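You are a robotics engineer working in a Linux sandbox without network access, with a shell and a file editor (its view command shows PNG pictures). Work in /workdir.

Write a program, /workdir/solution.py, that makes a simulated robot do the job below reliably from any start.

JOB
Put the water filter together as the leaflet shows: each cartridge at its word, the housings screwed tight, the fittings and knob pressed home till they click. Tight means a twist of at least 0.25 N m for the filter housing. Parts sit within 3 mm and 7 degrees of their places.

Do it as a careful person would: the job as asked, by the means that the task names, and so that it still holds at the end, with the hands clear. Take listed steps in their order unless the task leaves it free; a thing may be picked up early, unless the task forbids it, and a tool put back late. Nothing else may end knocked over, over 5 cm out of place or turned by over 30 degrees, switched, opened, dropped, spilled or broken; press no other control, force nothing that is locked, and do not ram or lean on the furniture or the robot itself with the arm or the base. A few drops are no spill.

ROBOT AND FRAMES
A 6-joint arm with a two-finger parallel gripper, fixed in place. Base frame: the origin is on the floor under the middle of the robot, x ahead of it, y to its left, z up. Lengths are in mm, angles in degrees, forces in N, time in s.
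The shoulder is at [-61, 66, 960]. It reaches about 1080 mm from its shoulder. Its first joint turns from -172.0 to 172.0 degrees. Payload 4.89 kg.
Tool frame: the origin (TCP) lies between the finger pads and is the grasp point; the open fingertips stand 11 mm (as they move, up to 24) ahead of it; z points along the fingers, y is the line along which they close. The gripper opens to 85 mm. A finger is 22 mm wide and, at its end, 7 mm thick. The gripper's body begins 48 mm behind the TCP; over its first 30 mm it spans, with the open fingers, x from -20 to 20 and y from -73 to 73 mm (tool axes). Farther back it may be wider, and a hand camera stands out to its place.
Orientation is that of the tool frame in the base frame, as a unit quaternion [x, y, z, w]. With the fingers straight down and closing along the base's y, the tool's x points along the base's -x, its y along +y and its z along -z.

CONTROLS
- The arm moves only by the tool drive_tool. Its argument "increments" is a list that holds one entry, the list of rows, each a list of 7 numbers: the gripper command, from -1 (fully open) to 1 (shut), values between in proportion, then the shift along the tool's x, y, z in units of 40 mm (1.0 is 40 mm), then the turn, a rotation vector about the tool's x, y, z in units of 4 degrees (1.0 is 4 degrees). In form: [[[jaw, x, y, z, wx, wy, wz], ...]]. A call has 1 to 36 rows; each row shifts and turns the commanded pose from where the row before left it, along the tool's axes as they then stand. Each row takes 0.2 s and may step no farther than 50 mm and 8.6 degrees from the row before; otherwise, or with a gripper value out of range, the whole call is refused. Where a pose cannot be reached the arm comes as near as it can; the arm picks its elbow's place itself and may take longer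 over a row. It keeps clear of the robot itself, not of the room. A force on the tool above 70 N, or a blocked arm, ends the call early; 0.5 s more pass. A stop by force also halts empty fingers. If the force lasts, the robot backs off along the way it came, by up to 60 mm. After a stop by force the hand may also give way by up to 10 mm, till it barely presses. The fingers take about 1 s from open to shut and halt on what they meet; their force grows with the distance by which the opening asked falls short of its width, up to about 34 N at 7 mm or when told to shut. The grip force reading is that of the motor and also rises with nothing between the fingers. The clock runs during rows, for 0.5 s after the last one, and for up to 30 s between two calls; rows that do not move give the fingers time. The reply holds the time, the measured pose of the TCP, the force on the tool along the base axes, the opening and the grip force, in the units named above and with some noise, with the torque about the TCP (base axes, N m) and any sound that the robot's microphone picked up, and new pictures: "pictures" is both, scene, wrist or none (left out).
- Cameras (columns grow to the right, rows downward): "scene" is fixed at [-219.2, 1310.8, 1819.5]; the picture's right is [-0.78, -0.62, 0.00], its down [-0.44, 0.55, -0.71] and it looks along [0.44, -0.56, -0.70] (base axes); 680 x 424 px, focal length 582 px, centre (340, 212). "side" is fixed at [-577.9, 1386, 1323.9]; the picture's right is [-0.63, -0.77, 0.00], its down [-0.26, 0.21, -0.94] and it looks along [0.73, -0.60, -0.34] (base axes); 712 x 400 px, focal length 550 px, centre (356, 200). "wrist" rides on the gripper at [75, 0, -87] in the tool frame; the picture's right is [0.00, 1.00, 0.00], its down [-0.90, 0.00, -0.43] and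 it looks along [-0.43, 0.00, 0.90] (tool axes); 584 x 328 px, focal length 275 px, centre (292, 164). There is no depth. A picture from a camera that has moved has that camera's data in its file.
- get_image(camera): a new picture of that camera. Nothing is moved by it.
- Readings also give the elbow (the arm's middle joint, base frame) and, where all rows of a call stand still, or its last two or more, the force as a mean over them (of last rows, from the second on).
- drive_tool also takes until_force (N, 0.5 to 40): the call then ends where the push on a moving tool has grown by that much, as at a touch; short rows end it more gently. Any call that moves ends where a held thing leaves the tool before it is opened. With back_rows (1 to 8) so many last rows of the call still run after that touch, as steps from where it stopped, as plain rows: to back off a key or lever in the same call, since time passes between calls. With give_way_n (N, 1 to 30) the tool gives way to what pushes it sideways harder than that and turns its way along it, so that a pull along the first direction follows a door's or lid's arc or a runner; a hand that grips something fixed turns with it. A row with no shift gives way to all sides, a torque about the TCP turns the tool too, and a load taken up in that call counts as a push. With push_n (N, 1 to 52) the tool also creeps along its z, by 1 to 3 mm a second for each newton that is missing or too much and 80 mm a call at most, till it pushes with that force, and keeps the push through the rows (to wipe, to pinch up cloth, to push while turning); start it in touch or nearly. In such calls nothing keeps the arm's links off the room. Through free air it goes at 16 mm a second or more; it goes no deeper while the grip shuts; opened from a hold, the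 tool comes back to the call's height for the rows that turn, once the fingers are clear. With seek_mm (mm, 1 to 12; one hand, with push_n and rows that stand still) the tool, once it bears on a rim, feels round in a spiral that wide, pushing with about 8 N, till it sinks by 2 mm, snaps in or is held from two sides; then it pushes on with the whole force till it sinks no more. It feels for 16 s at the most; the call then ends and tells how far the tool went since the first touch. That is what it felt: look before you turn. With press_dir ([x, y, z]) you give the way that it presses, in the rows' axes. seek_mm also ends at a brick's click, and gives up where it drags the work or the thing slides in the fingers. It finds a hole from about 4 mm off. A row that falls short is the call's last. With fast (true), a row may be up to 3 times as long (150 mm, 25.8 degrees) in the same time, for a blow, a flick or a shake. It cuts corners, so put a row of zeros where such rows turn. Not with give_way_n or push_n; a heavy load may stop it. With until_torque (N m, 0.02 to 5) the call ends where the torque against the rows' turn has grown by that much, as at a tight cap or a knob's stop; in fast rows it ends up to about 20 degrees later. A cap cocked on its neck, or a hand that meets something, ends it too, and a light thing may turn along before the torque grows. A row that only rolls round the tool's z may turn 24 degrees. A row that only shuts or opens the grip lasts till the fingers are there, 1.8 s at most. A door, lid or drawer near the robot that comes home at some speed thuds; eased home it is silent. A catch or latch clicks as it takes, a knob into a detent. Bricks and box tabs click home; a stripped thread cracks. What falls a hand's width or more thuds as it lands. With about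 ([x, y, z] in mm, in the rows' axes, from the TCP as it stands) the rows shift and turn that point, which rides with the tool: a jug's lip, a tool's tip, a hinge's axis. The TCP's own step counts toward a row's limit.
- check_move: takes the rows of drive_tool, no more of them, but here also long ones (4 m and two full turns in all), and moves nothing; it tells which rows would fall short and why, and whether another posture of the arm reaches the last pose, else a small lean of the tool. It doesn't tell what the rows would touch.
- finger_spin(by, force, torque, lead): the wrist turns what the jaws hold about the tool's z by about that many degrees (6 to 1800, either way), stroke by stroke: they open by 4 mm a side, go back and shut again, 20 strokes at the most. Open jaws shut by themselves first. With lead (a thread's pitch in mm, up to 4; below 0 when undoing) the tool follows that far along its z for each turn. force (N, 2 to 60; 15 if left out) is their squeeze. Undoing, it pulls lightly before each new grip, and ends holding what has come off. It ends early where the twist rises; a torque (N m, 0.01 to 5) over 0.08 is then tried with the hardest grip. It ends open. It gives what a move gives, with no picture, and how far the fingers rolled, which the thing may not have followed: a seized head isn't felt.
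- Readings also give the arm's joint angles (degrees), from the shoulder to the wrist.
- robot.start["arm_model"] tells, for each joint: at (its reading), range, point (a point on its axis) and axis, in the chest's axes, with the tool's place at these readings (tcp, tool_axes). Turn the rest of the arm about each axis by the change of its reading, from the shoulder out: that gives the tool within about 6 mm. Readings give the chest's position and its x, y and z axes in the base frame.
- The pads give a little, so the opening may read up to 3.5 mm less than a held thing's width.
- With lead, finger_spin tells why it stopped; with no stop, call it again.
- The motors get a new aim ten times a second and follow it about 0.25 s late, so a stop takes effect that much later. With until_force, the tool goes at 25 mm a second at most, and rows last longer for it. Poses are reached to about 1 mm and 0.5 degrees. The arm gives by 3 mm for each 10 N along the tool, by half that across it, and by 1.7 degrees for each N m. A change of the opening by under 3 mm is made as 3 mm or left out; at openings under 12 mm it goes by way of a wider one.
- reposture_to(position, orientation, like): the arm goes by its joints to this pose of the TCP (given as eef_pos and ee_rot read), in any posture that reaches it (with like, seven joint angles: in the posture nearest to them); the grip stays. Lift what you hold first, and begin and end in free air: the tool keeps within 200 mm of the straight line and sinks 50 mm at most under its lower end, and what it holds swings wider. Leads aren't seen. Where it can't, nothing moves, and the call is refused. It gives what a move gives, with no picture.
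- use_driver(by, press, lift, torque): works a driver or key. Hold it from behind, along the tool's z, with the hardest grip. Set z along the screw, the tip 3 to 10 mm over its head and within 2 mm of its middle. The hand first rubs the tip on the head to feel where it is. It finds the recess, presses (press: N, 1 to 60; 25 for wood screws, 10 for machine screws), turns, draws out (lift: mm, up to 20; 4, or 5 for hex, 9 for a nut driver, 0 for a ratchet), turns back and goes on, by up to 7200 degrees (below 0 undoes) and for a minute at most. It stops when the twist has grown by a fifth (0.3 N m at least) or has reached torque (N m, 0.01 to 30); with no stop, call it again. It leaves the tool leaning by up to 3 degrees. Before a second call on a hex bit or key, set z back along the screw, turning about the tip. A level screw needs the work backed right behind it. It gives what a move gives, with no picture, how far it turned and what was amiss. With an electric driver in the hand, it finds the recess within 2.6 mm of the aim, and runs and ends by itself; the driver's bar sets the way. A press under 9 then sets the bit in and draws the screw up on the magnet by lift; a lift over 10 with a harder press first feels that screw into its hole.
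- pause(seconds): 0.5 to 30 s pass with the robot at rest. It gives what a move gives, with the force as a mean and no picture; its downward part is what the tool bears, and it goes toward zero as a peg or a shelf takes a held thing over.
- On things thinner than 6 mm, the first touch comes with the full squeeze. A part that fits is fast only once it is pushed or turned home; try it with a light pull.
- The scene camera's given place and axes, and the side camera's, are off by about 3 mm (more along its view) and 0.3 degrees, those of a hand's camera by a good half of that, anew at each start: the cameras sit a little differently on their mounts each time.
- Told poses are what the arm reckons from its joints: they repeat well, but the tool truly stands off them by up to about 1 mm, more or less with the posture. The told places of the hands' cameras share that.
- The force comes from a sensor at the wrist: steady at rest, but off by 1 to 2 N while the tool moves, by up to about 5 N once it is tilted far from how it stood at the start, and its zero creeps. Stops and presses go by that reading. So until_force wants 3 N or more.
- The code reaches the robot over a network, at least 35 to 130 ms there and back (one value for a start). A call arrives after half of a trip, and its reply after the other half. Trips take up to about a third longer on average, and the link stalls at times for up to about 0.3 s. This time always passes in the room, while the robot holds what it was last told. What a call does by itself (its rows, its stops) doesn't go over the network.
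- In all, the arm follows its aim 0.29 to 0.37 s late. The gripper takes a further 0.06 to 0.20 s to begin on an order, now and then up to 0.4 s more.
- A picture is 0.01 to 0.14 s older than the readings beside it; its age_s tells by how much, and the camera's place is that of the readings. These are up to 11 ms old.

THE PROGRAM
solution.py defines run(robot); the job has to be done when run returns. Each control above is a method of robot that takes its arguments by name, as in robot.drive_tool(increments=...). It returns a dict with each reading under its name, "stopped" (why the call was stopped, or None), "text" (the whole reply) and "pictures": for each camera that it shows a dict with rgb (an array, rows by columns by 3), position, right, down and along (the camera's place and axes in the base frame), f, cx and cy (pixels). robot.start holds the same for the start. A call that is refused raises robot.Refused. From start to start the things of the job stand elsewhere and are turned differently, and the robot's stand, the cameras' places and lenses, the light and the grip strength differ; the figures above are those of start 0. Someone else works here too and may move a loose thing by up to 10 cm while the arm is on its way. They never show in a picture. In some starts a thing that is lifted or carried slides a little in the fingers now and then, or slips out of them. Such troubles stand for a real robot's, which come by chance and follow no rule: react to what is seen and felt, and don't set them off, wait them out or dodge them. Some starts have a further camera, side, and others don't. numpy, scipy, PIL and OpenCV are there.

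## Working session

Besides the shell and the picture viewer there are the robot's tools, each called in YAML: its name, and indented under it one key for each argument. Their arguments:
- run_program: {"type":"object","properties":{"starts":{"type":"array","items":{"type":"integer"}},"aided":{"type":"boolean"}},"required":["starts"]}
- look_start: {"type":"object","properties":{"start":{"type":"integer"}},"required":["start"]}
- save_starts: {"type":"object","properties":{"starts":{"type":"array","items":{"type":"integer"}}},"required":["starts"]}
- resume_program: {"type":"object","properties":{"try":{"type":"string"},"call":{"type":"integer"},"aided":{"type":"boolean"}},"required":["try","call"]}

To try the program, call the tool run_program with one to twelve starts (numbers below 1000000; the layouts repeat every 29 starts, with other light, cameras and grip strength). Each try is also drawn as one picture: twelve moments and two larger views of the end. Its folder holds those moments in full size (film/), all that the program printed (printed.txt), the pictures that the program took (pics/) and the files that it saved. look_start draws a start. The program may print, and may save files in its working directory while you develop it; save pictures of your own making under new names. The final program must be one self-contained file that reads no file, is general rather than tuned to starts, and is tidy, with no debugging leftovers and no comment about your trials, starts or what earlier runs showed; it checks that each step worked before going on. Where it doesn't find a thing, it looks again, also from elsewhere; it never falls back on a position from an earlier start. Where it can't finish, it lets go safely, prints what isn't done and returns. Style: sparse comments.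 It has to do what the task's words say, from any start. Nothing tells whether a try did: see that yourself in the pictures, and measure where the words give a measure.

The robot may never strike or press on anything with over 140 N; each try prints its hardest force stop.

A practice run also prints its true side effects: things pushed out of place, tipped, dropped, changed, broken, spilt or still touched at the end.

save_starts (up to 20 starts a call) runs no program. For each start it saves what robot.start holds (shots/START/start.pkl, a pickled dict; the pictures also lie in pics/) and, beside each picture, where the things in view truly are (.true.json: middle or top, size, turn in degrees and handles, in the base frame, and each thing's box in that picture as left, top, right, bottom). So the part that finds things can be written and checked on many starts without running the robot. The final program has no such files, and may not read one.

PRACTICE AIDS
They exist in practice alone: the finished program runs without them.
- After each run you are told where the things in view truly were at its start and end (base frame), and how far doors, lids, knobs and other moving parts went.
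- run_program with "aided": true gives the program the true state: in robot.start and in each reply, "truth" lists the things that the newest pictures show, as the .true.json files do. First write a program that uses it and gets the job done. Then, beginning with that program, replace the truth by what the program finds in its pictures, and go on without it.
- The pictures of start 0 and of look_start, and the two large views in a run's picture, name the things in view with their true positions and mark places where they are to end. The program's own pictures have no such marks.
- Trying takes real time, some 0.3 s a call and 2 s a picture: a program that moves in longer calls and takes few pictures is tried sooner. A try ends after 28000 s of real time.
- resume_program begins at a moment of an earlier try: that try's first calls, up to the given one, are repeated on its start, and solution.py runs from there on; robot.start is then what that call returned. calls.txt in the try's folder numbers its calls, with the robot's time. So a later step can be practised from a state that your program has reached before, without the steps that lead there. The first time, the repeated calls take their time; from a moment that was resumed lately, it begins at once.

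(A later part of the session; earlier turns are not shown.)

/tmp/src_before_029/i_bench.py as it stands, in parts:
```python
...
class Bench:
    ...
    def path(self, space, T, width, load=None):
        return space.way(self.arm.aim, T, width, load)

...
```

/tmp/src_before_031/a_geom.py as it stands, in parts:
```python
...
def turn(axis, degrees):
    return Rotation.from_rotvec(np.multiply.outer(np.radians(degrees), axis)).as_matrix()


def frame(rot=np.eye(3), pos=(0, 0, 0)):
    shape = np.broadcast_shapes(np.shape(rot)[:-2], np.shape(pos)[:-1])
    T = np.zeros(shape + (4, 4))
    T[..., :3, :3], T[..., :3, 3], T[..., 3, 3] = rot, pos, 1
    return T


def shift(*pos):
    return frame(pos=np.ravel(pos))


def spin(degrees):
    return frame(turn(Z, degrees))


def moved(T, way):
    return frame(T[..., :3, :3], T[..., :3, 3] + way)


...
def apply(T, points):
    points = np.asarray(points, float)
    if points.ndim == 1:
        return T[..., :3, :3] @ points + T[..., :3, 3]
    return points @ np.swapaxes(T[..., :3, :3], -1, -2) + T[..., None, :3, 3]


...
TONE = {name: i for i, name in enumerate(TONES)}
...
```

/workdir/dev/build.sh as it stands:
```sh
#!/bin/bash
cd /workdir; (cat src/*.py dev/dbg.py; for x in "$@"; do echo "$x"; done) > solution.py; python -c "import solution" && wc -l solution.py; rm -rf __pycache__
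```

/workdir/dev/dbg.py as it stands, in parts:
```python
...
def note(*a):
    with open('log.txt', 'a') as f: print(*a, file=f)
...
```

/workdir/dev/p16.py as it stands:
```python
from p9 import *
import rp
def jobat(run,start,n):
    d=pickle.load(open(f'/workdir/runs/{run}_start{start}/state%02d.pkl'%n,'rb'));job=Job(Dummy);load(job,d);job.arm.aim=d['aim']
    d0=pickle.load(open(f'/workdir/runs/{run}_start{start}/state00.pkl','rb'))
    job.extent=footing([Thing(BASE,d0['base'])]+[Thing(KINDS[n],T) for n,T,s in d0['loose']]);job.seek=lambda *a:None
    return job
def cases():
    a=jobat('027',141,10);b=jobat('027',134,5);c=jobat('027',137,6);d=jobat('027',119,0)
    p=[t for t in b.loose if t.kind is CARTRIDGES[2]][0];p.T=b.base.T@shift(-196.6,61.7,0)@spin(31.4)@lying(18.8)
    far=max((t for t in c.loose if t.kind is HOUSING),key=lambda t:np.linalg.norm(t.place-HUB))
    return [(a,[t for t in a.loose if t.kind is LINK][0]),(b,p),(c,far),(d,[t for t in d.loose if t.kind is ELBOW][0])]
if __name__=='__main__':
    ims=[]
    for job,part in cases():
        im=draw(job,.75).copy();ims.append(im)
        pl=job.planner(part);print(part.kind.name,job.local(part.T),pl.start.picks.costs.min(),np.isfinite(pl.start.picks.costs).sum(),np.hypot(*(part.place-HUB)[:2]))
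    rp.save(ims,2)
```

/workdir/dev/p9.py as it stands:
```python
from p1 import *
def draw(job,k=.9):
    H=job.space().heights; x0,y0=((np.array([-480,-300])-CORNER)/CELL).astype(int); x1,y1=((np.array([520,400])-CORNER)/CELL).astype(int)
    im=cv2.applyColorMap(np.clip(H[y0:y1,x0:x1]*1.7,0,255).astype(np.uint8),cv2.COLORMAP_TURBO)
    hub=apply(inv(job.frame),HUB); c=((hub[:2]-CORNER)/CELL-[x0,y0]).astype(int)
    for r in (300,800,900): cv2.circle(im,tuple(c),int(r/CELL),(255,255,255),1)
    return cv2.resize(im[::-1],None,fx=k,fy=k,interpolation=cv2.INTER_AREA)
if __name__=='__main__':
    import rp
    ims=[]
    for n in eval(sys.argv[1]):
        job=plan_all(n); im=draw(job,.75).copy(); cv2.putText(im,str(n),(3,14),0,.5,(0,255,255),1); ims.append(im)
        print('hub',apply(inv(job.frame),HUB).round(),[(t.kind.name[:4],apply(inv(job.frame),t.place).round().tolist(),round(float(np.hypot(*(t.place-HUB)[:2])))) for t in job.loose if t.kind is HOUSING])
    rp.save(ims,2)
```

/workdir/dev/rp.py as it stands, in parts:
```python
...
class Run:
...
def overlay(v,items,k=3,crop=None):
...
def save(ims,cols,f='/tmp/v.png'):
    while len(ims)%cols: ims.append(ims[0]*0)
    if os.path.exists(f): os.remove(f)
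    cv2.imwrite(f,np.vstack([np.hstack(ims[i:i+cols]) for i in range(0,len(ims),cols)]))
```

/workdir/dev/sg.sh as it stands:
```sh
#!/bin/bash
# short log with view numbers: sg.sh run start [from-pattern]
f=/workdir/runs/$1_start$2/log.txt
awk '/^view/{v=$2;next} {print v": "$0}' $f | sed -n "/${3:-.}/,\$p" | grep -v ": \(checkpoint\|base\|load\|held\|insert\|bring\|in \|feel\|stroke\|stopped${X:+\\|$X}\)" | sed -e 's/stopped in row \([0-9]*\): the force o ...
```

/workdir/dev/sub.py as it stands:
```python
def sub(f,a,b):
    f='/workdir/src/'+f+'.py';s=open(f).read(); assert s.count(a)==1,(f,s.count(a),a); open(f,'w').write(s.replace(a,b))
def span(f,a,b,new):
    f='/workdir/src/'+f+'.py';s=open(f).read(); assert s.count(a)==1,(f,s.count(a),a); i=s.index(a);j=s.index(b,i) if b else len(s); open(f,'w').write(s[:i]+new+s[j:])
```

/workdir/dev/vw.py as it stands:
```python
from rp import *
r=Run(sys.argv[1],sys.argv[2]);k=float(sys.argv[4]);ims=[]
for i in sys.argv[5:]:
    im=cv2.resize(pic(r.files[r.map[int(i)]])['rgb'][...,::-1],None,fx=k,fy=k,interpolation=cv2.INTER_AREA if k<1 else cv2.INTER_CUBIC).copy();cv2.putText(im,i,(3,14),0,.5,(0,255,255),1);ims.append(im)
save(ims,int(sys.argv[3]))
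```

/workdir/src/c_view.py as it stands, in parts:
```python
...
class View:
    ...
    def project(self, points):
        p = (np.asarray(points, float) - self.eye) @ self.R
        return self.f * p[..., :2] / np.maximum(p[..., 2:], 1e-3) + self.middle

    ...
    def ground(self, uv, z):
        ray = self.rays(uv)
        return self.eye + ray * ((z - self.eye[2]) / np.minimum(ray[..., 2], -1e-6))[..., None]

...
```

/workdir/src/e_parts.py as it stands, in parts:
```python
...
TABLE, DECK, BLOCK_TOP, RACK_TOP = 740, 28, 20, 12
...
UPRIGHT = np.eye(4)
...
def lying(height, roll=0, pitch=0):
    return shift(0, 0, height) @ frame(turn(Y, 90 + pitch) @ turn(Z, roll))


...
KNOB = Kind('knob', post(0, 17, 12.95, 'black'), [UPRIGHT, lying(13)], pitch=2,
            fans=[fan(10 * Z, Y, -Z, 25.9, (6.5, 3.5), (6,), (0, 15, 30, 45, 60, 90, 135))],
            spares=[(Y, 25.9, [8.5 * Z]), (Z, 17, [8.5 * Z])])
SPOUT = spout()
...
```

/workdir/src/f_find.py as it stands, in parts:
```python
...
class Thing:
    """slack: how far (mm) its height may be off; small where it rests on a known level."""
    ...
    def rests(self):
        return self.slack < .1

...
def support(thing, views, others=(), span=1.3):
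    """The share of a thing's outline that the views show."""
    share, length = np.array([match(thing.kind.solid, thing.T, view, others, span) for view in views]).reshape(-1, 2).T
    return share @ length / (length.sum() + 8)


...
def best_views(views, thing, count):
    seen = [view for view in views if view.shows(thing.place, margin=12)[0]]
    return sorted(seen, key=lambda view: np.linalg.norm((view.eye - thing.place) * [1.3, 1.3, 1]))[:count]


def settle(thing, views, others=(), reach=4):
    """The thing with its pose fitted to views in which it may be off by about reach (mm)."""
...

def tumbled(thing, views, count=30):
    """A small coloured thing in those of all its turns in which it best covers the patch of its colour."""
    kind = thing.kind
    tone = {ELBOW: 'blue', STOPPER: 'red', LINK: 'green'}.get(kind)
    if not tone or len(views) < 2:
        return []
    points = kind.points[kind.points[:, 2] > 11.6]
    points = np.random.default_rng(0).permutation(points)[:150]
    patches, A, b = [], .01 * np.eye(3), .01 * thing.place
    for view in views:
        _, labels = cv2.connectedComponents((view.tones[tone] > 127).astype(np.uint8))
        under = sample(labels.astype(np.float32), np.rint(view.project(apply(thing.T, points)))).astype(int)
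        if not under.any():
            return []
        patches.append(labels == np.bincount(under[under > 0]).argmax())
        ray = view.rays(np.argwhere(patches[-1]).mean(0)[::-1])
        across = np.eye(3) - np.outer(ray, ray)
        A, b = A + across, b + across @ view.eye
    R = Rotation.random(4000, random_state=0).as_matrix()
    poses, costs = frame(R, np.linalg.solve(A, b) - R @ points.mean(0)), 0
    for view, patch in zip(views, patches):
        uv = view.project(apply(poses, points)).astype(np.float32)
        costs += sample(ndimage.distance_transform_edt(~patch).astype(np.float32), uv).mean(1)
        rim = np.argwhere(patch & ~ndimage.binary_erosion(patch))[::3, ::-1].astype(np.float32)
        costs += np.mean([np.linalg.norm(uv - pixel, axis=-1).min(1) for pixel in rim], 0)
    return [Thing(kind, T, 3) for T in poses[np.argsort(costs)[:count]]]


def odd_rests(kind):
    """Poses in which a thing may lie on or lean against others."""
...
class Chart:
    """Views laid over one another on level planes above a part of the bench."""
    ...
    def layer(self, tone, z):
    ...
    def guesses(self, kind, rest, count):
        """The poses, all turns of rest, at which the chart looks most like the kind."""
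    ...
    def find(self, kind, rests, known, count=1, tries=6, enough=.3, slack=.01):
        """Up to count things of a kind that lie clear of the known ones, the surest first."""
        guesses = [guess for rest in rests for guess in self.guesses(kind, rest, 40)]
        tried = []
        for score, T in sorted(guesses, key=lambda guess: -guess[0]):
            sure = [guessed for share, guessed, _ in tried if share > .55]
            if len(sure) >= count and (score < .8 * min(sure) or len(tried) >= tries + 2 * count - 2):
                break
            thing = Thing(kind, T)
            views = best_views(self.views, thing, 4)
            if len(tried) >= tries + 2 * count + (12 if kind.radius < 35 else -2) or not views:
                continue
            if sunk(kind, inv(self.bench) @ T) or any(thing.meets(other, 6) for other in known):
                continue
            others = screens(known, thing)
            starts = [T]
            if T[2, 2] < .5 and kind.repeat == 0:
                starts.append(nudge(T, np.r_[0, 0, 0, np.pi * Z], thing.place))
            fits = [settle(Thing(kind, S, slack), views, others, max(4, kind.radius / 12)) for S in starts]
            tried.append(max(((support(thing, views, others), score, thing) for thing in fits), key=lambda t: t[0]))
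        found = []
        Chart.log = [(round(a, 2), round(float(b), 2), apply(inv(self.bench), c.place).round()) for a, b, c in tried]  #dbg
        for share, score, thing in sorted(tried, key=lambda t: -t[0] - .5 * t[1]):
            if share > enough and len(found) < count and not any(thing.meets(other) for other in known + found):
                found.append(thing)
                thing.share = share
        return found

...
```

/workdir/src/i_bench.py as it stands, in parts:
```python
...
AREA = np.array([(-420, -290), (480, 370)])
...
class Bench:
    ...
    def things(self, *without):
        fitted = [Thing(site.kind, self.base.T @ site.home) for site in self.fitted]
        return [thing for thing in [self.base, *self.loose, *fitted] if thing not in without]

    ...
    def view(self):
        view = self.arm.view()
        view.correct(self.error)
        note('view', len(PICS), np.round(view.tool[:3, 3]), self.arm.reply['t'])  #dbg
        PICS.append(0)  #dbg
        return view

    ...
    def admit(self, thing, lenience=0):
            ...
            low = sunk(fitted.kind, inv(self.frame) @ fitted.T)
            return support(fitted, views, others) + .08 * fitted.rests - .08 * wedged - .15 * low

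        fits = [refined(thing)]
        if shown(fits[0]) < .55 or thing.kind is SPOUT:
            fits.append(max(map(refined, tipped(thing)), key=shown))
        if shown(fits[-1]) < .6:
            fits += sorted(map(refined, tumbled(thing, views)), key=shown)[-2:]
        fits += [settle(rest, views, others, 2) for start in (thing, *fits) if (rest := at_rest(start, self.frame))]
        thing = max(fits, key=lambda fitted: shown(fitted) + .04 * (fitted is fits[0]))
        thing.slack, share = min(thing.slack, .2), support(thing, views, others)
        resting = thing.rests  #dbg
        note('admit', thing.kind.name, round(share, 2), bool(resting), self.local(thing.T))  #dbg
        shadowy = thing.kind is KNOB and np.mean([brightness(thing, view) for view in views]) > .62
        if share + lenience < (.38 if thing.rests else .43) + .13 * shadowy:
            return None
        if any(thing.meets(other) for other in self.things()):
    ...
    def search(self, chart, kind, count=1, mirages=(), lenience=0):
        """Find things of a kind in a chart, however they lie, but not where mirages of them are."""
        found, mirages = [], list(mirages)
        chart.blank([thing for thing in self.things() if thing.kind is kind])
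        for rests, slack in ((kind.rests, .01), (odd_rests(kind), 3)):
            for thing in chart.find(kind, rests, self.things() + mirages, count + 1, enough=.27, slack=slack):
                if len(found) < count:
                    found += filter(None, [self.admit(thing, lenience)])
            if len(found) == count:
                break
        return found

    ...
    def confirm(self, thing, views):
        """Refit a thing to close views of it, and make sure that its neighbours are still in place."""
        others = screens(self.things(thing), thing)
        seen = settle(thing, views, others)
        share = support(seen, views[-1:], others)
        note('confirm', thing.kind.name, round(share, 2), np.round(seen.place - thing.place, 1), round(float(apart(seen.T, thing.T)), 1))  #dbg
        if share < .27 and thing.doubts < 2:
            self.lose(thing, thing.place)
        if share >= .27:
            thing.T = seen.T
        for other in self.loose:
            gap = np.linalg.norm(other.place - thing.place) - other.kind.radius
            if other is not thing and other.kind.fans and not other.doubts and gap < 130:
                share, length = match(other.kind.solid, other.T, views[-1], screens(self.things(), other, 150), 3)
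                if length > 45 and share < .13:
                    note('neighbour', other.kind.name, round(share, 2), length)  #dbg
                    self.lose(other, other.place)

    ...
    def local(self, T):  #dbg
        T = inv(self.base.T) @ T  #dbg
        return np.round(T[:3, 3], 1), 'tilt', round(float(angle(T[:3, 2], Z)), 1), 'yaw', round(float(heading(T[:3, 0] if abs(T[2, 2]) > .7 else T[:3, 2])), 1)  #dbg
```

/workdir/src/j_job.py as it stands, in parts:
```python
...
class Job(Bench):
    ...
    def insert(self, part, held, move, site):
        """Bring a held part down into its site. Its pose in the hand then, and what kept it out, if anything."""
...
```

```bash
cd /workdir/dev; X=confirm W=170 ./sg.sh 042 1058 | grep -v "^[0-9]*: \(eef\|ee_\|ft_\|moment\|opening\|grasp\|joint\|elbow:\|chest\|\[\)" | sed -n '/DONE elbow/,$p'; grep -h "^survey" ../runs/042_start1058/log.txt; grep "admit knob" ../runs/042_start1058/log.txt | head -3; cd ../runs; for s in 1032 1033 1036 1040 1042 1047 1057 1058; do f=042_start$s/log.txt; echo "$s dropped $(grep -c '^dropped' $f) seek $(grep -c '^seek' $f) review $(grep -c '^REVIEW' $f) hitch $(grep -c '^HITCH' $f) cuts $(grep -c '^travel cut' $f) snaps $(grep '^press' $f | grep -c snap) slid $(grep -c SLID $f) carries $(grep -c '^CARRY' $f) twists $(grep '^stroke' $f | awk '$3>0.24{printf "%s ",$3}')"; done
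```

```text
149: DONE elbow 944.2
149: CARRY gauge ([119, 112, -0]) t 0 y -0.0) to ([-0, -42, 28]) t 0 y -0.0) seated cost 2.0 gape 51.3 tilts [0. 0]
150: CARRY gauge ([119, 112, -0]) t 0 y 165.2) to ([-0, -42, 28]) t 0 y 0.0) seated cost 2.6 gape 51.3 tilts [15. 15]
152: pick gauge short 1.3 None opening 33.9 33.3 F [3.19 -0.32 -0.6 ]
155: seated gauge 0.6 1 [0.1 1.1 0.3 0]
156: seated gauge 0.71 1 [0. 1.7 0.2 0]
156: press 26 [0.3 -0.3 0] F@14 [1.2 -0.6 3. ] [heard: snap]
157: seated gauge 0.7 1 [0. 1.4 0.1 0]
157: DONE gauge 992.9
157: seek knob None
169: admit knob 0.1 True ([-341, -207, 13]) t 90 y -0.1)
171: admit knob 0.44 False ([251, -151, 7]) t 47 y 93.9)
171: CARRY knob ([251, -151, 7]) t 47 y 93.9) to ([98, -42, 30]) t 0 y 150.0) seated cost 6.4 gape 37.9 tilts [2. 45]
172: CARRY knob ([246, -149, 7]) t 47 y 93.9) to ([394, 75, 12]) t 90 y 90.0) aside cost 2.8 gape 43.9 tilts [13. 30]
174: pick knob short 0.6 None opening 25.9 25.9 F [1.3 1.74 3]
177: CARRY knob ([396, 70, 12]) t 90 y 93.8) to ([98, -42, 30]) t 0 y 150.0) seated cost 6.2 gape 43.9 tilts [45. 45]
178: pick knob short 1.1 None opening 25.9 25.9 F [0.48 -3.24 0]
194: hemmed 5.2
195: seated knob 0.27 1 [0. 9.5 0.1 0. ]
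195: CARRY knob ([98. , -42. , 39]) t 0 y 150.1) to ([98, -42, 30]) t 0 y 150.0) seated cost 2.4 gape 43.9 tilts [15. 15]
196: seated knob 0.22 1 [0. 11.1 0. 0. ]
196: seated knob 0.2 1 [0. 11.1 0. 0. ]
198: seated knob 0.04 2 [0. 0.4 0.1 0. ]
198: seek knob [432.48 -512.42 788]
202: admit knob 0.22 True ([-90, -136, 13]) t 89 y -85.1)
204: admit knob 0.5 False ([90, -34, 25]) t 5 y 0.4)
204: REVIEW
214: shares []
216: admit spout 0.29 False ([503, -67, 30]) t 8 y -80.5)
216: REVIEW
226: shares []
228: admit spout 0.31 False ([491, -52, 25]) t 3 y -75.9)
230: admit spout 0.21 False ([141, 210, 66]) t 104 y 179.8)
survey [('leaf', 1.0), ('bloc', 0.89), ('rack', 0.6), ('hous', 0.64), ('hous', 0.59), ('hous', 0.48), ('mine', 0.64), ('carb', 0.69), ('silt', 0.84), ('seal', 0.86), ('seal', 0.84), ('seal', 0.85), ('link', 0.69), ('link', 0.7), ('elbo', 0.83), ('stop', 0.74), ('gaug', 0.6), ('knob', 0.43)]
admit knob 0.31 True (array([-389.5,   55.9,   13. ]), 'tilt', 90.0, 'yaw', -72.5)
admit knob 0.32 True (array([-394.7,   56.3,   13. ]), 'tilt', 90.0, 'yaw', -61.8)
admit knob 0.06 True (array([-327.1, -205.3,   13. ]), 'tilt', 90.0, 'yaw', 179.8)
1032 dropped 1 seek 3 review 1 hitch 0 cuts 0 snaps 5 slid 0 carries 26 twists 0.39 0.44 0.4 
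1033 dropped 1 seek 3 review 1 hitch 0 cuts 0 snaps 5 slid 0 carries 23 twists 0.55 0.36 0.47 
1036 dropped 1 seek 2 review 2 hitch 1 cuts 0 snaps 5 slid 2 carries 26 twists 0.48 0.5 0.41 
1040 dropped 0 seek 1 review 0 hitch 0 cuts 0 snaps 5 slid 1 carries 26 twists 0.57 0.43 0.36 
1042 dropped 0 seek 0 review 0 hitch 0 cuts 0 snaps 5 slid 0 carries 22 twists 0.34 0.63 0.51 
1047 dropped 1 seek 1 review 1 hitch 0 cuts 1 snaps 5 slid 0 carries 24 twists 0.54 0.35 0.47 
1057 dropped 0 seek 0 review 0 hitch 0 cuts 0 snaps 5 slid 1 carries 22 twists 0.5 0.65 0.45 
1058 dropped 0 seek 3 review 2 hitch 0 cuts 0 snaps 3 slid 3 carries 25 twists 0.4 0.41 0.54 
```

```bash
cd /workdir/dev; python3 vw.py 042 1058 3 0.85 170 171 174 176 178 180 195 197 204; sed -n '/^view 178/,/^view 196/p' ../runs/042_start1058/log.txt | grep -v "^view\|^base" | cut -c1-150 | sed 's/stopped in row.*got//' | awk 'NR<22 || NR>52'; grep -h "admit\|^survey" ../runs/042_start1058/log.txt | head -14 | cut -c1-130; grep -h "knob\|spout" ../runs/041_start1029/log.txt | grep -h "admit\|CARRY\|^survey" | cut -c1-400 | sed 's/.*gaug/gaug/'
```

```text
confirm knob 0.48 [-0.5  3.4 -0. ] 0.0
pick knob short 1.1 None opening 25.9 25.9 F [ 0.48 -3.24  0.43]
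held 0.33 [0.1 0.6 0.1][-0.5 -0.   0.5]
bring True 20 None 25.9
load knob 0.48 [-0.2  0.  -0.1][-0.  -0.1  0. ] slid 0.33 [-8.8 -0.  -8.7][ 0.2  0.1 -0.2] 
insert knob 0 0
feel 18.0 sunk 0.0 [0.49 0.78 3.8 ]
load knob 0.37 [0.  0.1 0. ][-0.3 -0.1  0.3] slid 0.49 [-0.7  0.1 -0.7][-0.6 -0.1  0.6] SLID
insert knob 3 0
feel 19.1 sunk 0.1 [ 1.01 -1.9   2.9 ]
feel 18.8 sunk 0.1 [ 1.83 -0.7   2.24]
load knob 0.5 [0.1 0.  0.1][-0.2 -0.1  0.2] slid 0.38 [-9.7  0.1 -9.7][-0.1  0.   0.1] 
insert knob -3 0
feel 18.9 sunk 0.1 [-2.49  2.56  1.97]
feel 18.8 sunk 0.2 [-2.26  2.42  2.29]
feel 18.6 sunk 0.1 [-2.21  2.57  2.9 ]
feel 18.6 sunk 0.1 [-2.14  2.77  2.26]
feel 18.5 sunk 0.2 [-0.68 -0.16  2.14]
load knob 0.57 [0.1 0.  0.1][-0.1 -0.1  0.1] slid 0.53 [-0.1 -0.1 -0.2][-0.2 -0.1  0.2] 
insert knob 0 2.8
feel 18.6 sunk 0.1 [ 3.6  -0.69  1.81]
insert knob 6 0
feel 14.9 sunk 0.3 [-0.62 -0.85  5.55]
load knob 0.47 [ 0.2 -0.   0.1][ 0.  -0.1 -0. ] slid 0.42 [ 0.3 -0.   0.3][ 0.1  0.  -0.1] 
insert knob -6 0
feel 17.3 sunk 0.1 [-1.79  2.1   4.5 ]
feel 17.2 sunk 0.1 [1.2  2.85 4.49]
feel 17.1 sunk 0.5 [-0.38 -0.19  2.58]
load knob 0.41 [-0.1 -0.  -0. ][ 0.  -0.1 -0. ] slid 0.53 [-1.2 -0.1 -1.4][-0.1 -0.2  0.1] 
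insert knob 9 0
feel 14.5 sunk 0.5 [ 0.28 -2.84  2.32]
feel 13.8 sunk 2.4 [ 2.67 -2.14  1.01]
feel 7.2 sunk 1.3 [ 3.74 -1.53  1.52]
in 5.9 stopped in row 3: the force on the tool changed by as much as was asked; the commanded pose now lies on the row's line, as far along as the too
hemmed 5.2
seated knob 0.27 1 [0.  9.5 0.1 0. ]
CARRY knob (array([ 98. , -42. ,  39.5]), 'tilt', 0.1, 'yaw', 150.1) to (array([ 98., -42.,  30.]), 'tilt', 0.0, 'yaw', 150.0) seated cost 2.4 gape 43
survey [('leaf', 1.0), ('bloc', 0.89), ('rack', 0.6), ('hous', 0.64), ('hous', 0.59), ('hous', 0.48), ('mine', 0.64), ('carb', 0.6
admit housing 0.64 True (array([-314.5,  -80.6,   27.8]), 'tilt', 90.0, 'yaw', -35.4)
admit knob 0.31 True (array([-389.5,   55.9,   13. ]), 'tilt', 90.0, 'yaw', -72.5)
admit knob 0.32 True (array([-394.7,   56.3,   13. ]), 'tilt', 90.0, 'yaw', -61.8)
admit knob 0.06 True (array([-327.1, -205.3,   13. ]), 'tilt', 90.0, 'yaw', 179.8)
admit knob 0.14 False (array([-342. , -200.2,   22.4]), 'tilt', 128.3, 'yaw', -107.6)
admit knob 0.11 False (array([-317.1, -199.7,   38.9]), 'tilt', 96.8, 'yaw', -178.7)
admit spout 0.24 True (array([-491. ,   93.2,   12.3]), 'tilt', 94.1, 'yaw', 3.2)
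admit spout 0.23 True (array([-319.2,  116.5,   12.3]), 'tilt', 94.1, 'yaw', -147.5)
admit spout 0.33 False (array([506.4, -50.6,  26.9]), 'tilt', 10.7, 'yaw', -75.6)
admit spout 0.34 False (array([141.2, 206.3,  33.6]), 'tilt', 95.9, 'yaw', 175.3)
admit housing 0.62 True (array([-236.2,   11.6,   27.7]), 'tilt', 89.9, 'yaw', -110.1)
admit knob 0.1 True (array([-341.5, -207.1,   13.4]), 'tilt', 90.0, 'yaw', -0.1)
admit knob 0.44 False (array([ 251.6, -151.1,    7.8]), 'tilt', 47.1, 'yaw', 93.9)
gaug', 0.52), ('knob', 0.55), ('spou', 0.51)]
CARRY spout (array([330.6, -79.4,  11.6]), 'tilt', 93.9, 'yaw', -154.0) to (array([-328.8,  -22.3,   13.1]), 'tilt', 94.2, 'yaw', -0.4) aside cost 3.9 gape 26.8 tilts [14. 14.]
CARRY knob (array([ 247. , -145. ,   -0.4]), 'tilt', 0.2, 'yaw', -0.4) to (array([ 98., -42.,  30.]), 'tilt', 0.0, 'yaw', 75.0) seated cost 4.2 gape 43.9 tilts [15. 15.]
CARRY spout (array([-330.9,  -22. ,   13.1]), 'tilt', 94.2, 'yaw', -0.5) to (array([130., -42.,  28.]), 'tilt', 0.0, 'yaw', 0.0) seated cost 11.3 gape 20.8 tilts [34. 60.]
```

View /tmp/v.png

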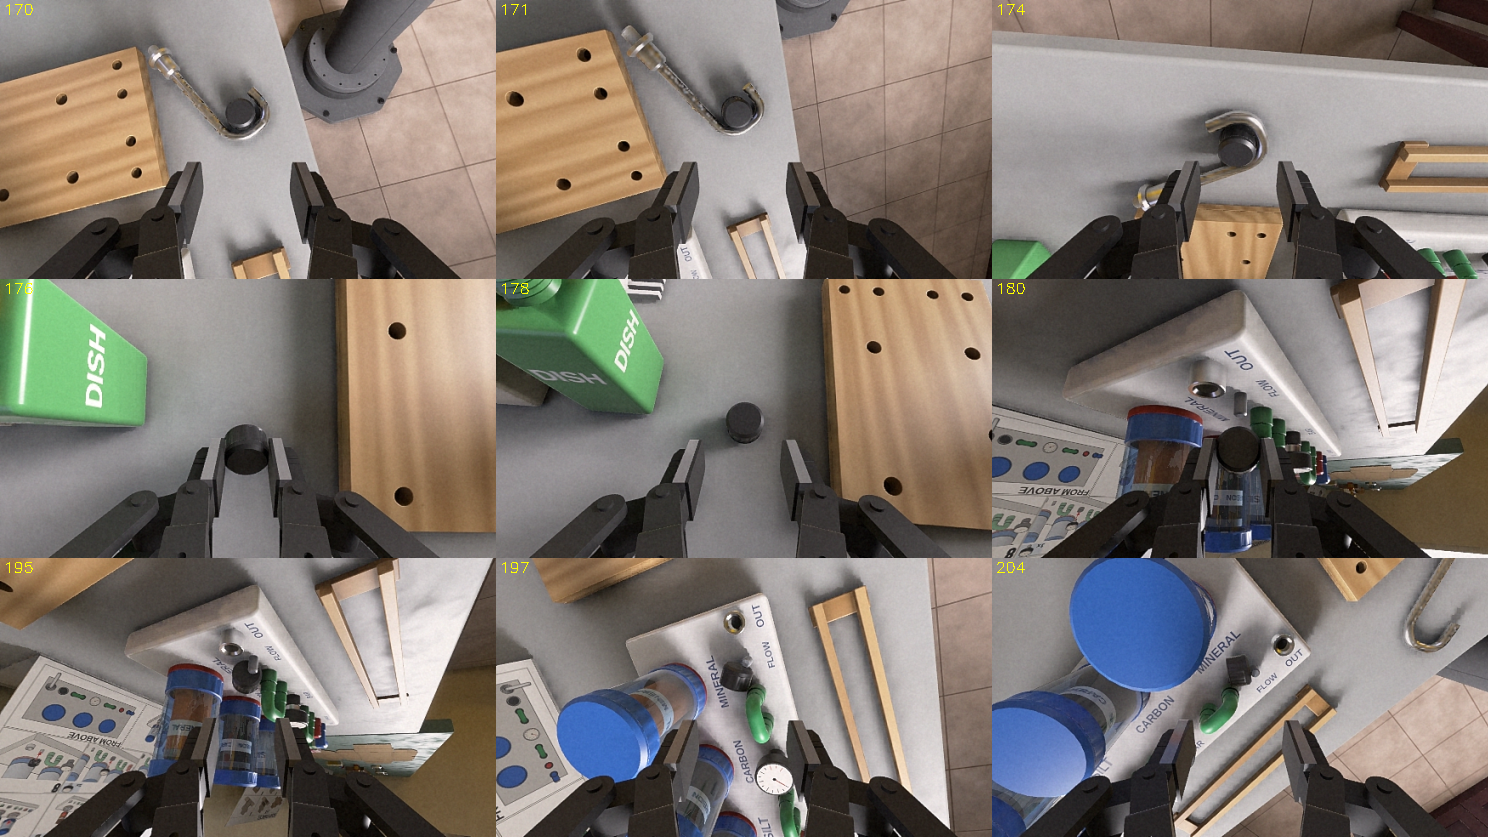

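```bash
cd /workdir/dev; cat > p41.py <<'EOF'
from p16 import *
job=jobat('042',1058,0); r=rp.Run('042',1058,0)
views=[r.view(i,85) for i in range(1,13)]
chart=Chart(views,job.frame,*AREA)
known=[t for t in job.things() if t.kind not in (KNOB,SPOUT)]
truth={SPOUT:job.frame@shift(330.6,-79.4,0)@spin(-154)@SPOUT.rests[1],KNOB:job.frame@shift(247,-145,0)}
for kind in (KNOB,SPOUT):
    f=chart.find(kind,kind.rests[:2],known,1); print(kind.name,[(a,b,c.tolist()) for a,b,c in Chart.log])
    g=sorted([g for rest in kind.rests[:2] for g in chart.guesses(kind,rest,40)],key=lambda g:-g[0])
    P=apply(truth[kind],kind.middle)
    print([(i,round(float(s),2),round(np.linalg.norm(apply(T,kind.middle)-P))) for i,(s,T) in enumerate(g) if np.linalg.norm(apply(T,kind.middle)-P)<25],[round(float(s),2) for s,T in g[:20]])
    for T in ([truth[kind]] if kind is KNOB else [job.frame@shift(330.6,-79.4,0)@spin(-154)@x for x in SPOUT.rests[:2]]):
        th=Thing(kind,T); vs=best_views(views,th,4); th=settle(th,vs); print('truth',round(support(th,vs),2),job.local(th.T))
L=lambda tone,z:(chart.layer(TONE[tone],z)[::-1]*255).astype(np.uint8)
rp.save([cv2.resize(np.dstack([L(t,z)]*3),None,fx=2,fy=2) for t,z in (('metal',8),('black',16))],2)
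EOF
python3 p41.py
```

```text
knob [(np.float64(0.3), 0.7, [-336.0, -203.0, 13.0]), (np.float64(0.19), 0.65, [-276.0, -73.0, 13.0]), (np.float64(0.43), 0.63, [-389.0, 41.0, 13.0]), (np.float64(0.2), 0.62, [-338.0, -206.0, 9.0]), (np.float64(0.14), 0.62, [-159.0, 54.0, 13.0]), (np.float64(0.15), 0.59, [-277.0, -72.0, 8.0]), (np.float64(0.25), 0.58, [-285.0, 22.0, 9.0]), (np.float64(0.16), 0.58, [-161.0, 59.0, 9.0]), (np.float64(0.16), 0.57, [-59.0, -108.0, 13.0]), (np.float64(0.22), 0.57, [-189.0, 46.0, 9.0]), (np.float64(0.33), 0.56, [-283.0, 17.0, 13.0]), (np.float64(0.11), 0.56, [417.0, 81.0, 13.0]), (np.float64(0.16), 0.56, [29.0, -102.0, 13.0]), (np.float64(0.2), 0.56, [-192.0, 45.0, 13.0]), (np.float64(0.17), 0.56, [346.0, -44.0, 13.0]), (np.float64(0.2), 0.55, [160.0, -51.0, 13.0]), (np.float64(0.27), 0.54, [-93.0, -141.0, 9.0]), (np.float64(0.14), 0.54, [-96.0, -139.0, 13.0]), (np.float64(0.12), 0.53, [341.0, -45.0, 9.0]), (np.float64(0.32), 0.53, [-389.0, 39.0, 9.0])]
[(30, 0.51, 7), (49, 0.48, 18), (51, 0.48, 5), (60, 0.46, 15), (61, 0.45, 8), (66, 0.44, 23)] [0.72, 0.7, 0.65, 0.63, 0.62, 0.62, 0.59, 0.58, 0.58, 0.58, 0.57, 0.57, 0.56, 0.56, 0.56, 0.56, 0.56, 0.56, 0.55, 0.55]
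truth 0.48 (array([ 247.4, -141.9,    0. ]), 'tilt', 0.0, 'yaw', -0.0)
spout [(np.float64(0.09), 0.36, [-249.0, 298.0, 8.0]), (np.float64(0.21), 0.35, [-401.0, 26.0, 8.0]), (np.float64(0.25), 0.34, [-423.0, 54.0, 8.0]), (np.float64(0.26), 0.33, [-379.0, 98.0, 8.0]), (np.float64(0.26), 0.33, [-407.0, 77.0, 8.0]), (np.float64(0.29), 0.32, [-422.0, 116.0, 8.0])]
[] [0.44, 0.44, 0.43, 0.41, 0.39, 0.39, 0.38, 0.38, 0.38, 0.38, 0.38, 0.38, 0.37, 0.37, 0.37, 0.37, 0.36, 0.36, 0.36, 0.35]
truth 0.41 (array([330.5, -75.8,  12.3]), 'tilt', 94.1, 'yaw', -153.2)
truth 0.54 (array([330.3, -76.1,  12.3]), 'tilt', 94.1, 'yaw', -153.5)
```

View /tmp/v.png

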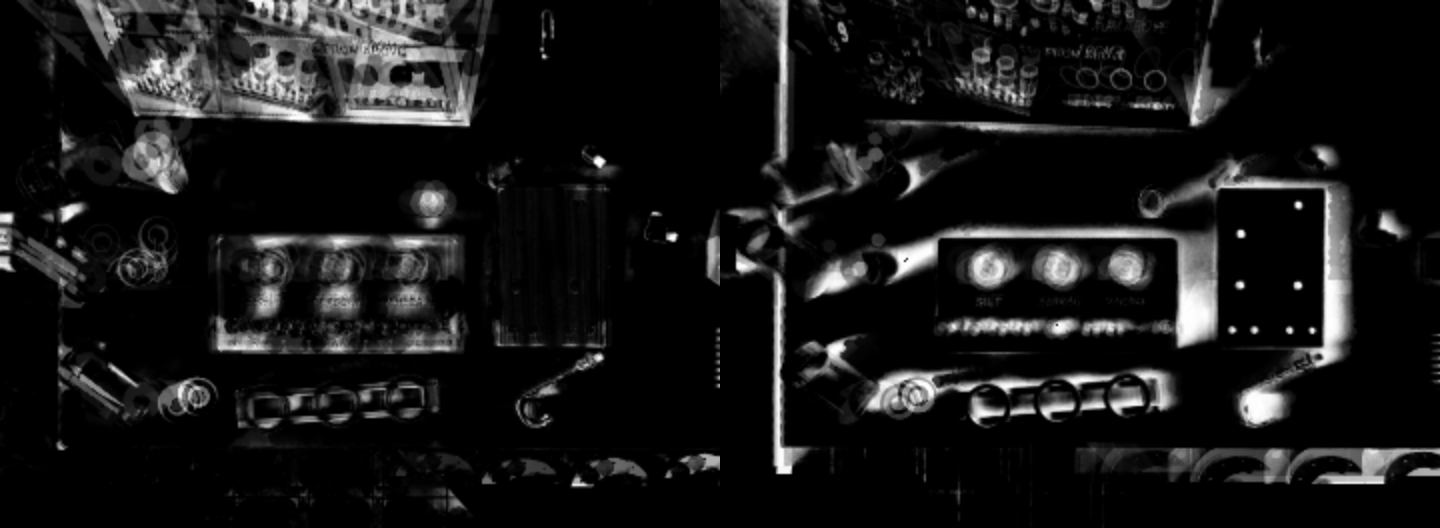

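```bash
cd /workdir; cat > /tmp/ed1.py <<'EOF'
import sys; sys.path.insert(0,'/workdir/dev')
from sub import *
sub('f_find','''self.guesses(kind, rest, 40)]''','''self.guesses(kind, rest, 7 * tries)]''')
sub('i_bench','''            for thing in chart.find(kind, rests, self.things() + mirages, count + 1, enough=.27, slack=slack):
''','''            for thing in chart.find(kind, rests, self.things() + mirages, count + 1, tries, .27, slack):
''')
sub('i_bench','''        for rests, slack in ((kind.rests, .01), (odd_rests(kind), 3)):''','''        for rests, tries, slack in ((kind.rests, 40, .01), (odd_rests(kind), 12, 3)):''')
sub('f_find','''def tumbled(''','''def knob_rests(thing, view, floors):
    """The knob, whose outline tells little of how it lies, in each rest along a view's line of sight."""
    if thing.kind is KNOB:
        for floor, rest in itertools.product(floors, [UPRIGHT, *(spin(np.arange(0, 180, 30)) @ KNOB.rests[1])]):
            middle = apply(rest, KNOB.middle)
            yield Thing(KNOB, moved(rest, view.ground(view.project(thing.place), floor + middle[2]) - middle))


def tumbled(''')
sub('i_bench','''        fits += [settle(rest, views, others, 2) for start''','''        fits += [settle(rest, views, others) for rest in knob_rests(thing, views[0], TABLE + np.r_[0, BLOCK_TOP, DECK])]
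        fits += [settle(rest, views, others, 2) for start''')
sub('i_bench','''        share = support(seen, views[-1:], others)
        note('confirm\'''','''        share = support(seen, views[-1:], others)
        if thing.rests and share < .55:
            for rest in knob_rests(seen, views[-1], [apply(seen.T, seen.kind.points)[:, 2].min()]):
                rest = settle(rest, views, others)
                if (better := support(rest, views[-1:], others)) > share + .1:
                    seen, share = rest, better - .1
                    note('other rest', round(better, 2), self.local(rest.T))  #dbg
        note('confirm\'''')
EOF
python3 /tmp/ed1.py; dev/build.sh; cd dev; cat > p42.py <<'EOF'
from p16 import *
import time
job=jobat('042',1058,0); r=rp.Run('042',1058,0)
views=[r.view(i,85) for i in range(1,13)]
chart=Chart(views,job.frame,*AREA)
known=[t for t in job.things() if t.kind not in (KNOB,SPOUT)]
for kind in (KNOB,SPOUT):
    t=time.time(); f=chart.find(kind,kind.rests,known,2,40,.27); print(kind.name,[(round(x.share,2),job.local(x.T)) for x in f],len(Chart.log),round(time.time()-t,1))
job=jobat('042',1058,14)
def admit(thing,idx,w=50):
    job.look_round=lambda *a:[r.view(i,w) for i in idx]
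    t=time.time(); k=job.admit(thing)
    if k: job.loose.remove(k); print(idx,job.local(k.T),k.rests,round(support(k,[r.view(i,w) for i in idx]),2),round(time.time()-t,1))
    else: print(idx,None)
    return k
admit(Thing(KNOB,job.base.T@shift(251.6,-151.1,7.8)@spin(93.9)@frame(turn(Y,47))),(170,171))
k=admit(Thing(KNOB,job.base.T@shift(90,-34,25)),(203,204))
if k: rp.save([rp.overlay(r.view(i,50),[(KNOB.solid,k.T,(0,255,255))],5,(400,400)) for i in (203,204)],2)
for i in (177,178):
    th=Thing(KNOB,job.base.T@shift(396,70,0)@spin(93.8)@lying(13)); job.loose.append(th); job.confirm(th,[r.view(i,44)]); job.loose.remove(th); print(i,job.local(th.T))
EOF
OMP_NUM_THREADS=1 python3 p42.py; tail -8 log.txt
```

```text
2667 solution.py
knob [(np.float64(0.43), (array([-389.5,   49.8,   13.1]), 'tilt', 90.3, 'yaw', -83.2)), (np.float64(0.43), (array([ 248.4, -145.8,    0. ]), 'tilt', 0.0, 'yaw', -0.0))] 56 9.5
spout [(np.float64(0.41), (array([-441.8,   38.9,   12.3]), 'tilt', 94.1, 'yaw', 16.5)), (np.float64(0.32), (array([-429.5,   95.7,   12.3]), 'tilt', 94.1, 'yaw', -22.3))] 42 11.4
(170, 171) (array([ 250.7, -150.3,    6.5]), 'tilt', 40.2, 'yaw', 93.7) False 0.47 2.4
(203, 204) (array([ 80.8, -26.8,  41. ]), 'tilt', 90.0, 'yaw', -32.7) True 0.63 3.6
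177 (array([393.8,  74.8,   0. ]), 'tilt', 0.0, 'yaw', 179.8)
178 (array([393.8,  75.4,   0. ]), 'tilt', 0.0, 'yaw', 179.8)
admit spout 0.33 False (array([ 243.9, -148.7,    7.7]), 'tilt', 82.0, 'yaw', -171.1)
admit spout 0.44 False (array([ 243.4, -148.8,    9. ]), 'tilt', 82.6, 'yaw', -171.1)
admit knob 0.47 False (array([ 250.7, -150.3,    6.5]), 'tilt', 40.2, 'yaw', 93.7)
admit knob 0.64 True (array([ 80.8, -26.8,  41. ]), 'tilt', 90.0, 'yaw', -32.7)
other rest 0.64 (array([393.8,  74.8,   0. ]), 'tilt', 0.0, 'yaw', 179.8)
confirm knob 0.54 [ 1.6  3.7 -4.5] 117.7
other rest 0.64 (array([393.8,  75.4,   0. ]), 'tilt', 0.0, 'yaw', 179.8)
confirm knob 0.54 [ 1.6  3.1 -4.5] 117.7
```

```bash
cd /workdir; ls; wc -l src/*.py; cat dev/final.sh; cat dev/p42.py; cat dev/p41.py
```

```text
dev
pics
runs
shots
solution.py
src
start0
   216 src/a_geom.py
   103 src/b_hand.py
   261 src/c_view.py
   154 src/d_arm.py
   147 src/e_parts.py
   394 src/f_find.py
   229 src/g_space.py
   218 src/h_plan.py
   291 src/i_bench.py
   622 src/j_job.py
  2635 total
#!/bin/bash
cd /workdir; cat src/*.py | grep -v '#dbg$' > solution.py; python - <<'P'
import ast,re,collections
s=open('solution.py').read();t=ast.parse(s)
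names=collections.Counter(re.findall(r'[A-Za-z_]\w*',s))
for n in ast.walk(t):
    if isinstance(n,(ast.FunctionDef,ast.ClassDef)) and names[n.name]<2: print('unused def',n.name)
    if isinstance(n,ast.Name) and isinstance(n.ctx,ast.Store) and names[n.id]<2: print('unused name',n.id,n.lineno)
    if isinstance(n,ast.Attribute) and isinstance(n.ctx,ast.Store) and len(re.findall(r'\.'+n.attr+r'\b',s))<2: print('unused attr',n.attr,n.lineno)
    if isinstance(n,ast.FunctionDef):
        loads={m.id for m in ast.walk(n) if isinstance(m,ast.Name) and isinstance(m.ctx,ast.Load)}
        for m in ast.walk(n):
            if isinstance(m,ast.Name) and isinstance(m.ctx,ast.Store) and m.id not in loads and m.id!='_': print('unused local',m.id,m.lineno)
        for a in n.args.args:
            if a.arg not in loads and a.arg!='self': print('unused arg',n.name,a.arg)
for i,l in enumerate(s.split('\n')):
    if len(l)>120 or l!=l.rstrip(): print('long',i+1,l)
import builtins
g={};exec(compile(s,'s','exec'),g)
bound={m.id for m in ast.walk(t) if isinstance(m,ast.Name) and isinstance(m.ctx,ast.Store)}|{a.arg for a in ast.walk(t) if isinstance(a,ast.arg)}|{n.name for n in ast.walk(t) if isinstance(n,(ast.FunctionDef,ast.ExceptHandler))}
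print('undefined',{m.id for m in ast.walk(t) if isinstance(m,ast.Name)}-set(g)-set(dir(builtins))-bound)
P
wc -l solution.py; rm -rf __pycache__
from p16 import *
import time
job=jobat('042',1058,0); r=rp.Run('042',1058,0)
views=[r.view(i,85) for i in range(1,13)]
chart=Chart(views,job.frame,*AREA)
known=[t for t in job.things() if t.kind not in (KNOB,SPOUT)]
for kind in (KNOB,SPOUT):
    t=time.time(); f=chart.find(kind,kind.rests,known,2,40,.27); print(kind.name,[(round(x.share,2),job.local(x.T)) for x in f],len(Chart.log),round(time.time()-t,1))
job=jobat('042',1058,14)
def admit(thing,idx,w=50):
    job.look_round=lambda *a:[r.view(i,w) for i in idx]
    t=time.time(); k=job.admit(thing)
    if k: job.loose.remove(k); print(idx,job.local(k.T),k.rests,round(support(k,[r.view(i,w) for i in idx]),2),round(time.time()-t,1))
    else: print(idx,None)
    return k
admit(Thing(KNOB,job.base.T@shift(251.6,-151.1,7.8)@spin(93.9)@frame(turn(Y,47))),(170,171))
k=admit(Thing(KNOB,job.base.T@shift(90,-34,25)),(203,204))
if k: rp.save([rp.overlay(r.view(i,50),[(KNOB.solid,k.T,(0,255,255))],5,(400,400)) for i in (203,204)],2)
for i in (177,178):
    th=Thing(KNOB,job.base.T@shift(396,70,0)@spin(93.8)@lying(13)); job.loose.append(th); job.confirm(th,[r.view(i,44)]); job.loose.remove(th); print(i,job.local(th.T))
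from p16 import *
job=jobat('042',1058,0); r=rp.Run('042',1058,0)
views=[r.view(i,85) for i in range(1,13)]
chart=Chart(views,job.frame,*AREA)
known=[t for t in job.things() if t.kind not in (KNOB,SPOUT)]
truth={SPOUT:job.frame@shift(330.6,-79.4,0)@spin(-154)@SPOUT.rests[1],KNOB:job.frame@shift(247,-145,0)}
for kind in (KNOB,SPOUT):
    f=chart.find(kind,kind.rests[:2],known,1); print(kind.name,[(a,b,c.tolist()) for a,b,c in Chart.log])
    g=sorted([g for rest in kind.rests[:2] for g in chart.guesses(kind,rest,40)],key=lambda g:-g[0])
    P=apply(truth[kind],kind.middle)
    print([(i,round(float(s),2),round(np.linalg.norm(apply(T,kind.middle)-P))) for i,(s,T) in enumerate(g) if np.linalg.norm(apply(T,kind.middle)-P)<25],[round(float(s),2) for s,T in g[:20]])
    for T in ([truth[kind]] if kind is KNOB else [job.frame@shift(330.6,-79.4,0)@spin(-154)@x for x in SPOUT.rests[:2]]):
        th=Thing(kind,T); vs=best_views(views,th,4); th=settle(th,vs); print('truth',round(support(th,vs),2),job.local(th.T))
L=lambda tone,z:(chart.layer(TONE[tone],z)[::-1]*255).astype(np.uint8)
rp.save([cv2.resize(np.dstack([L(t,z)]*3),None,fx=2,fy=2) for t,z in (('metal',8),('black',16))],2)
```

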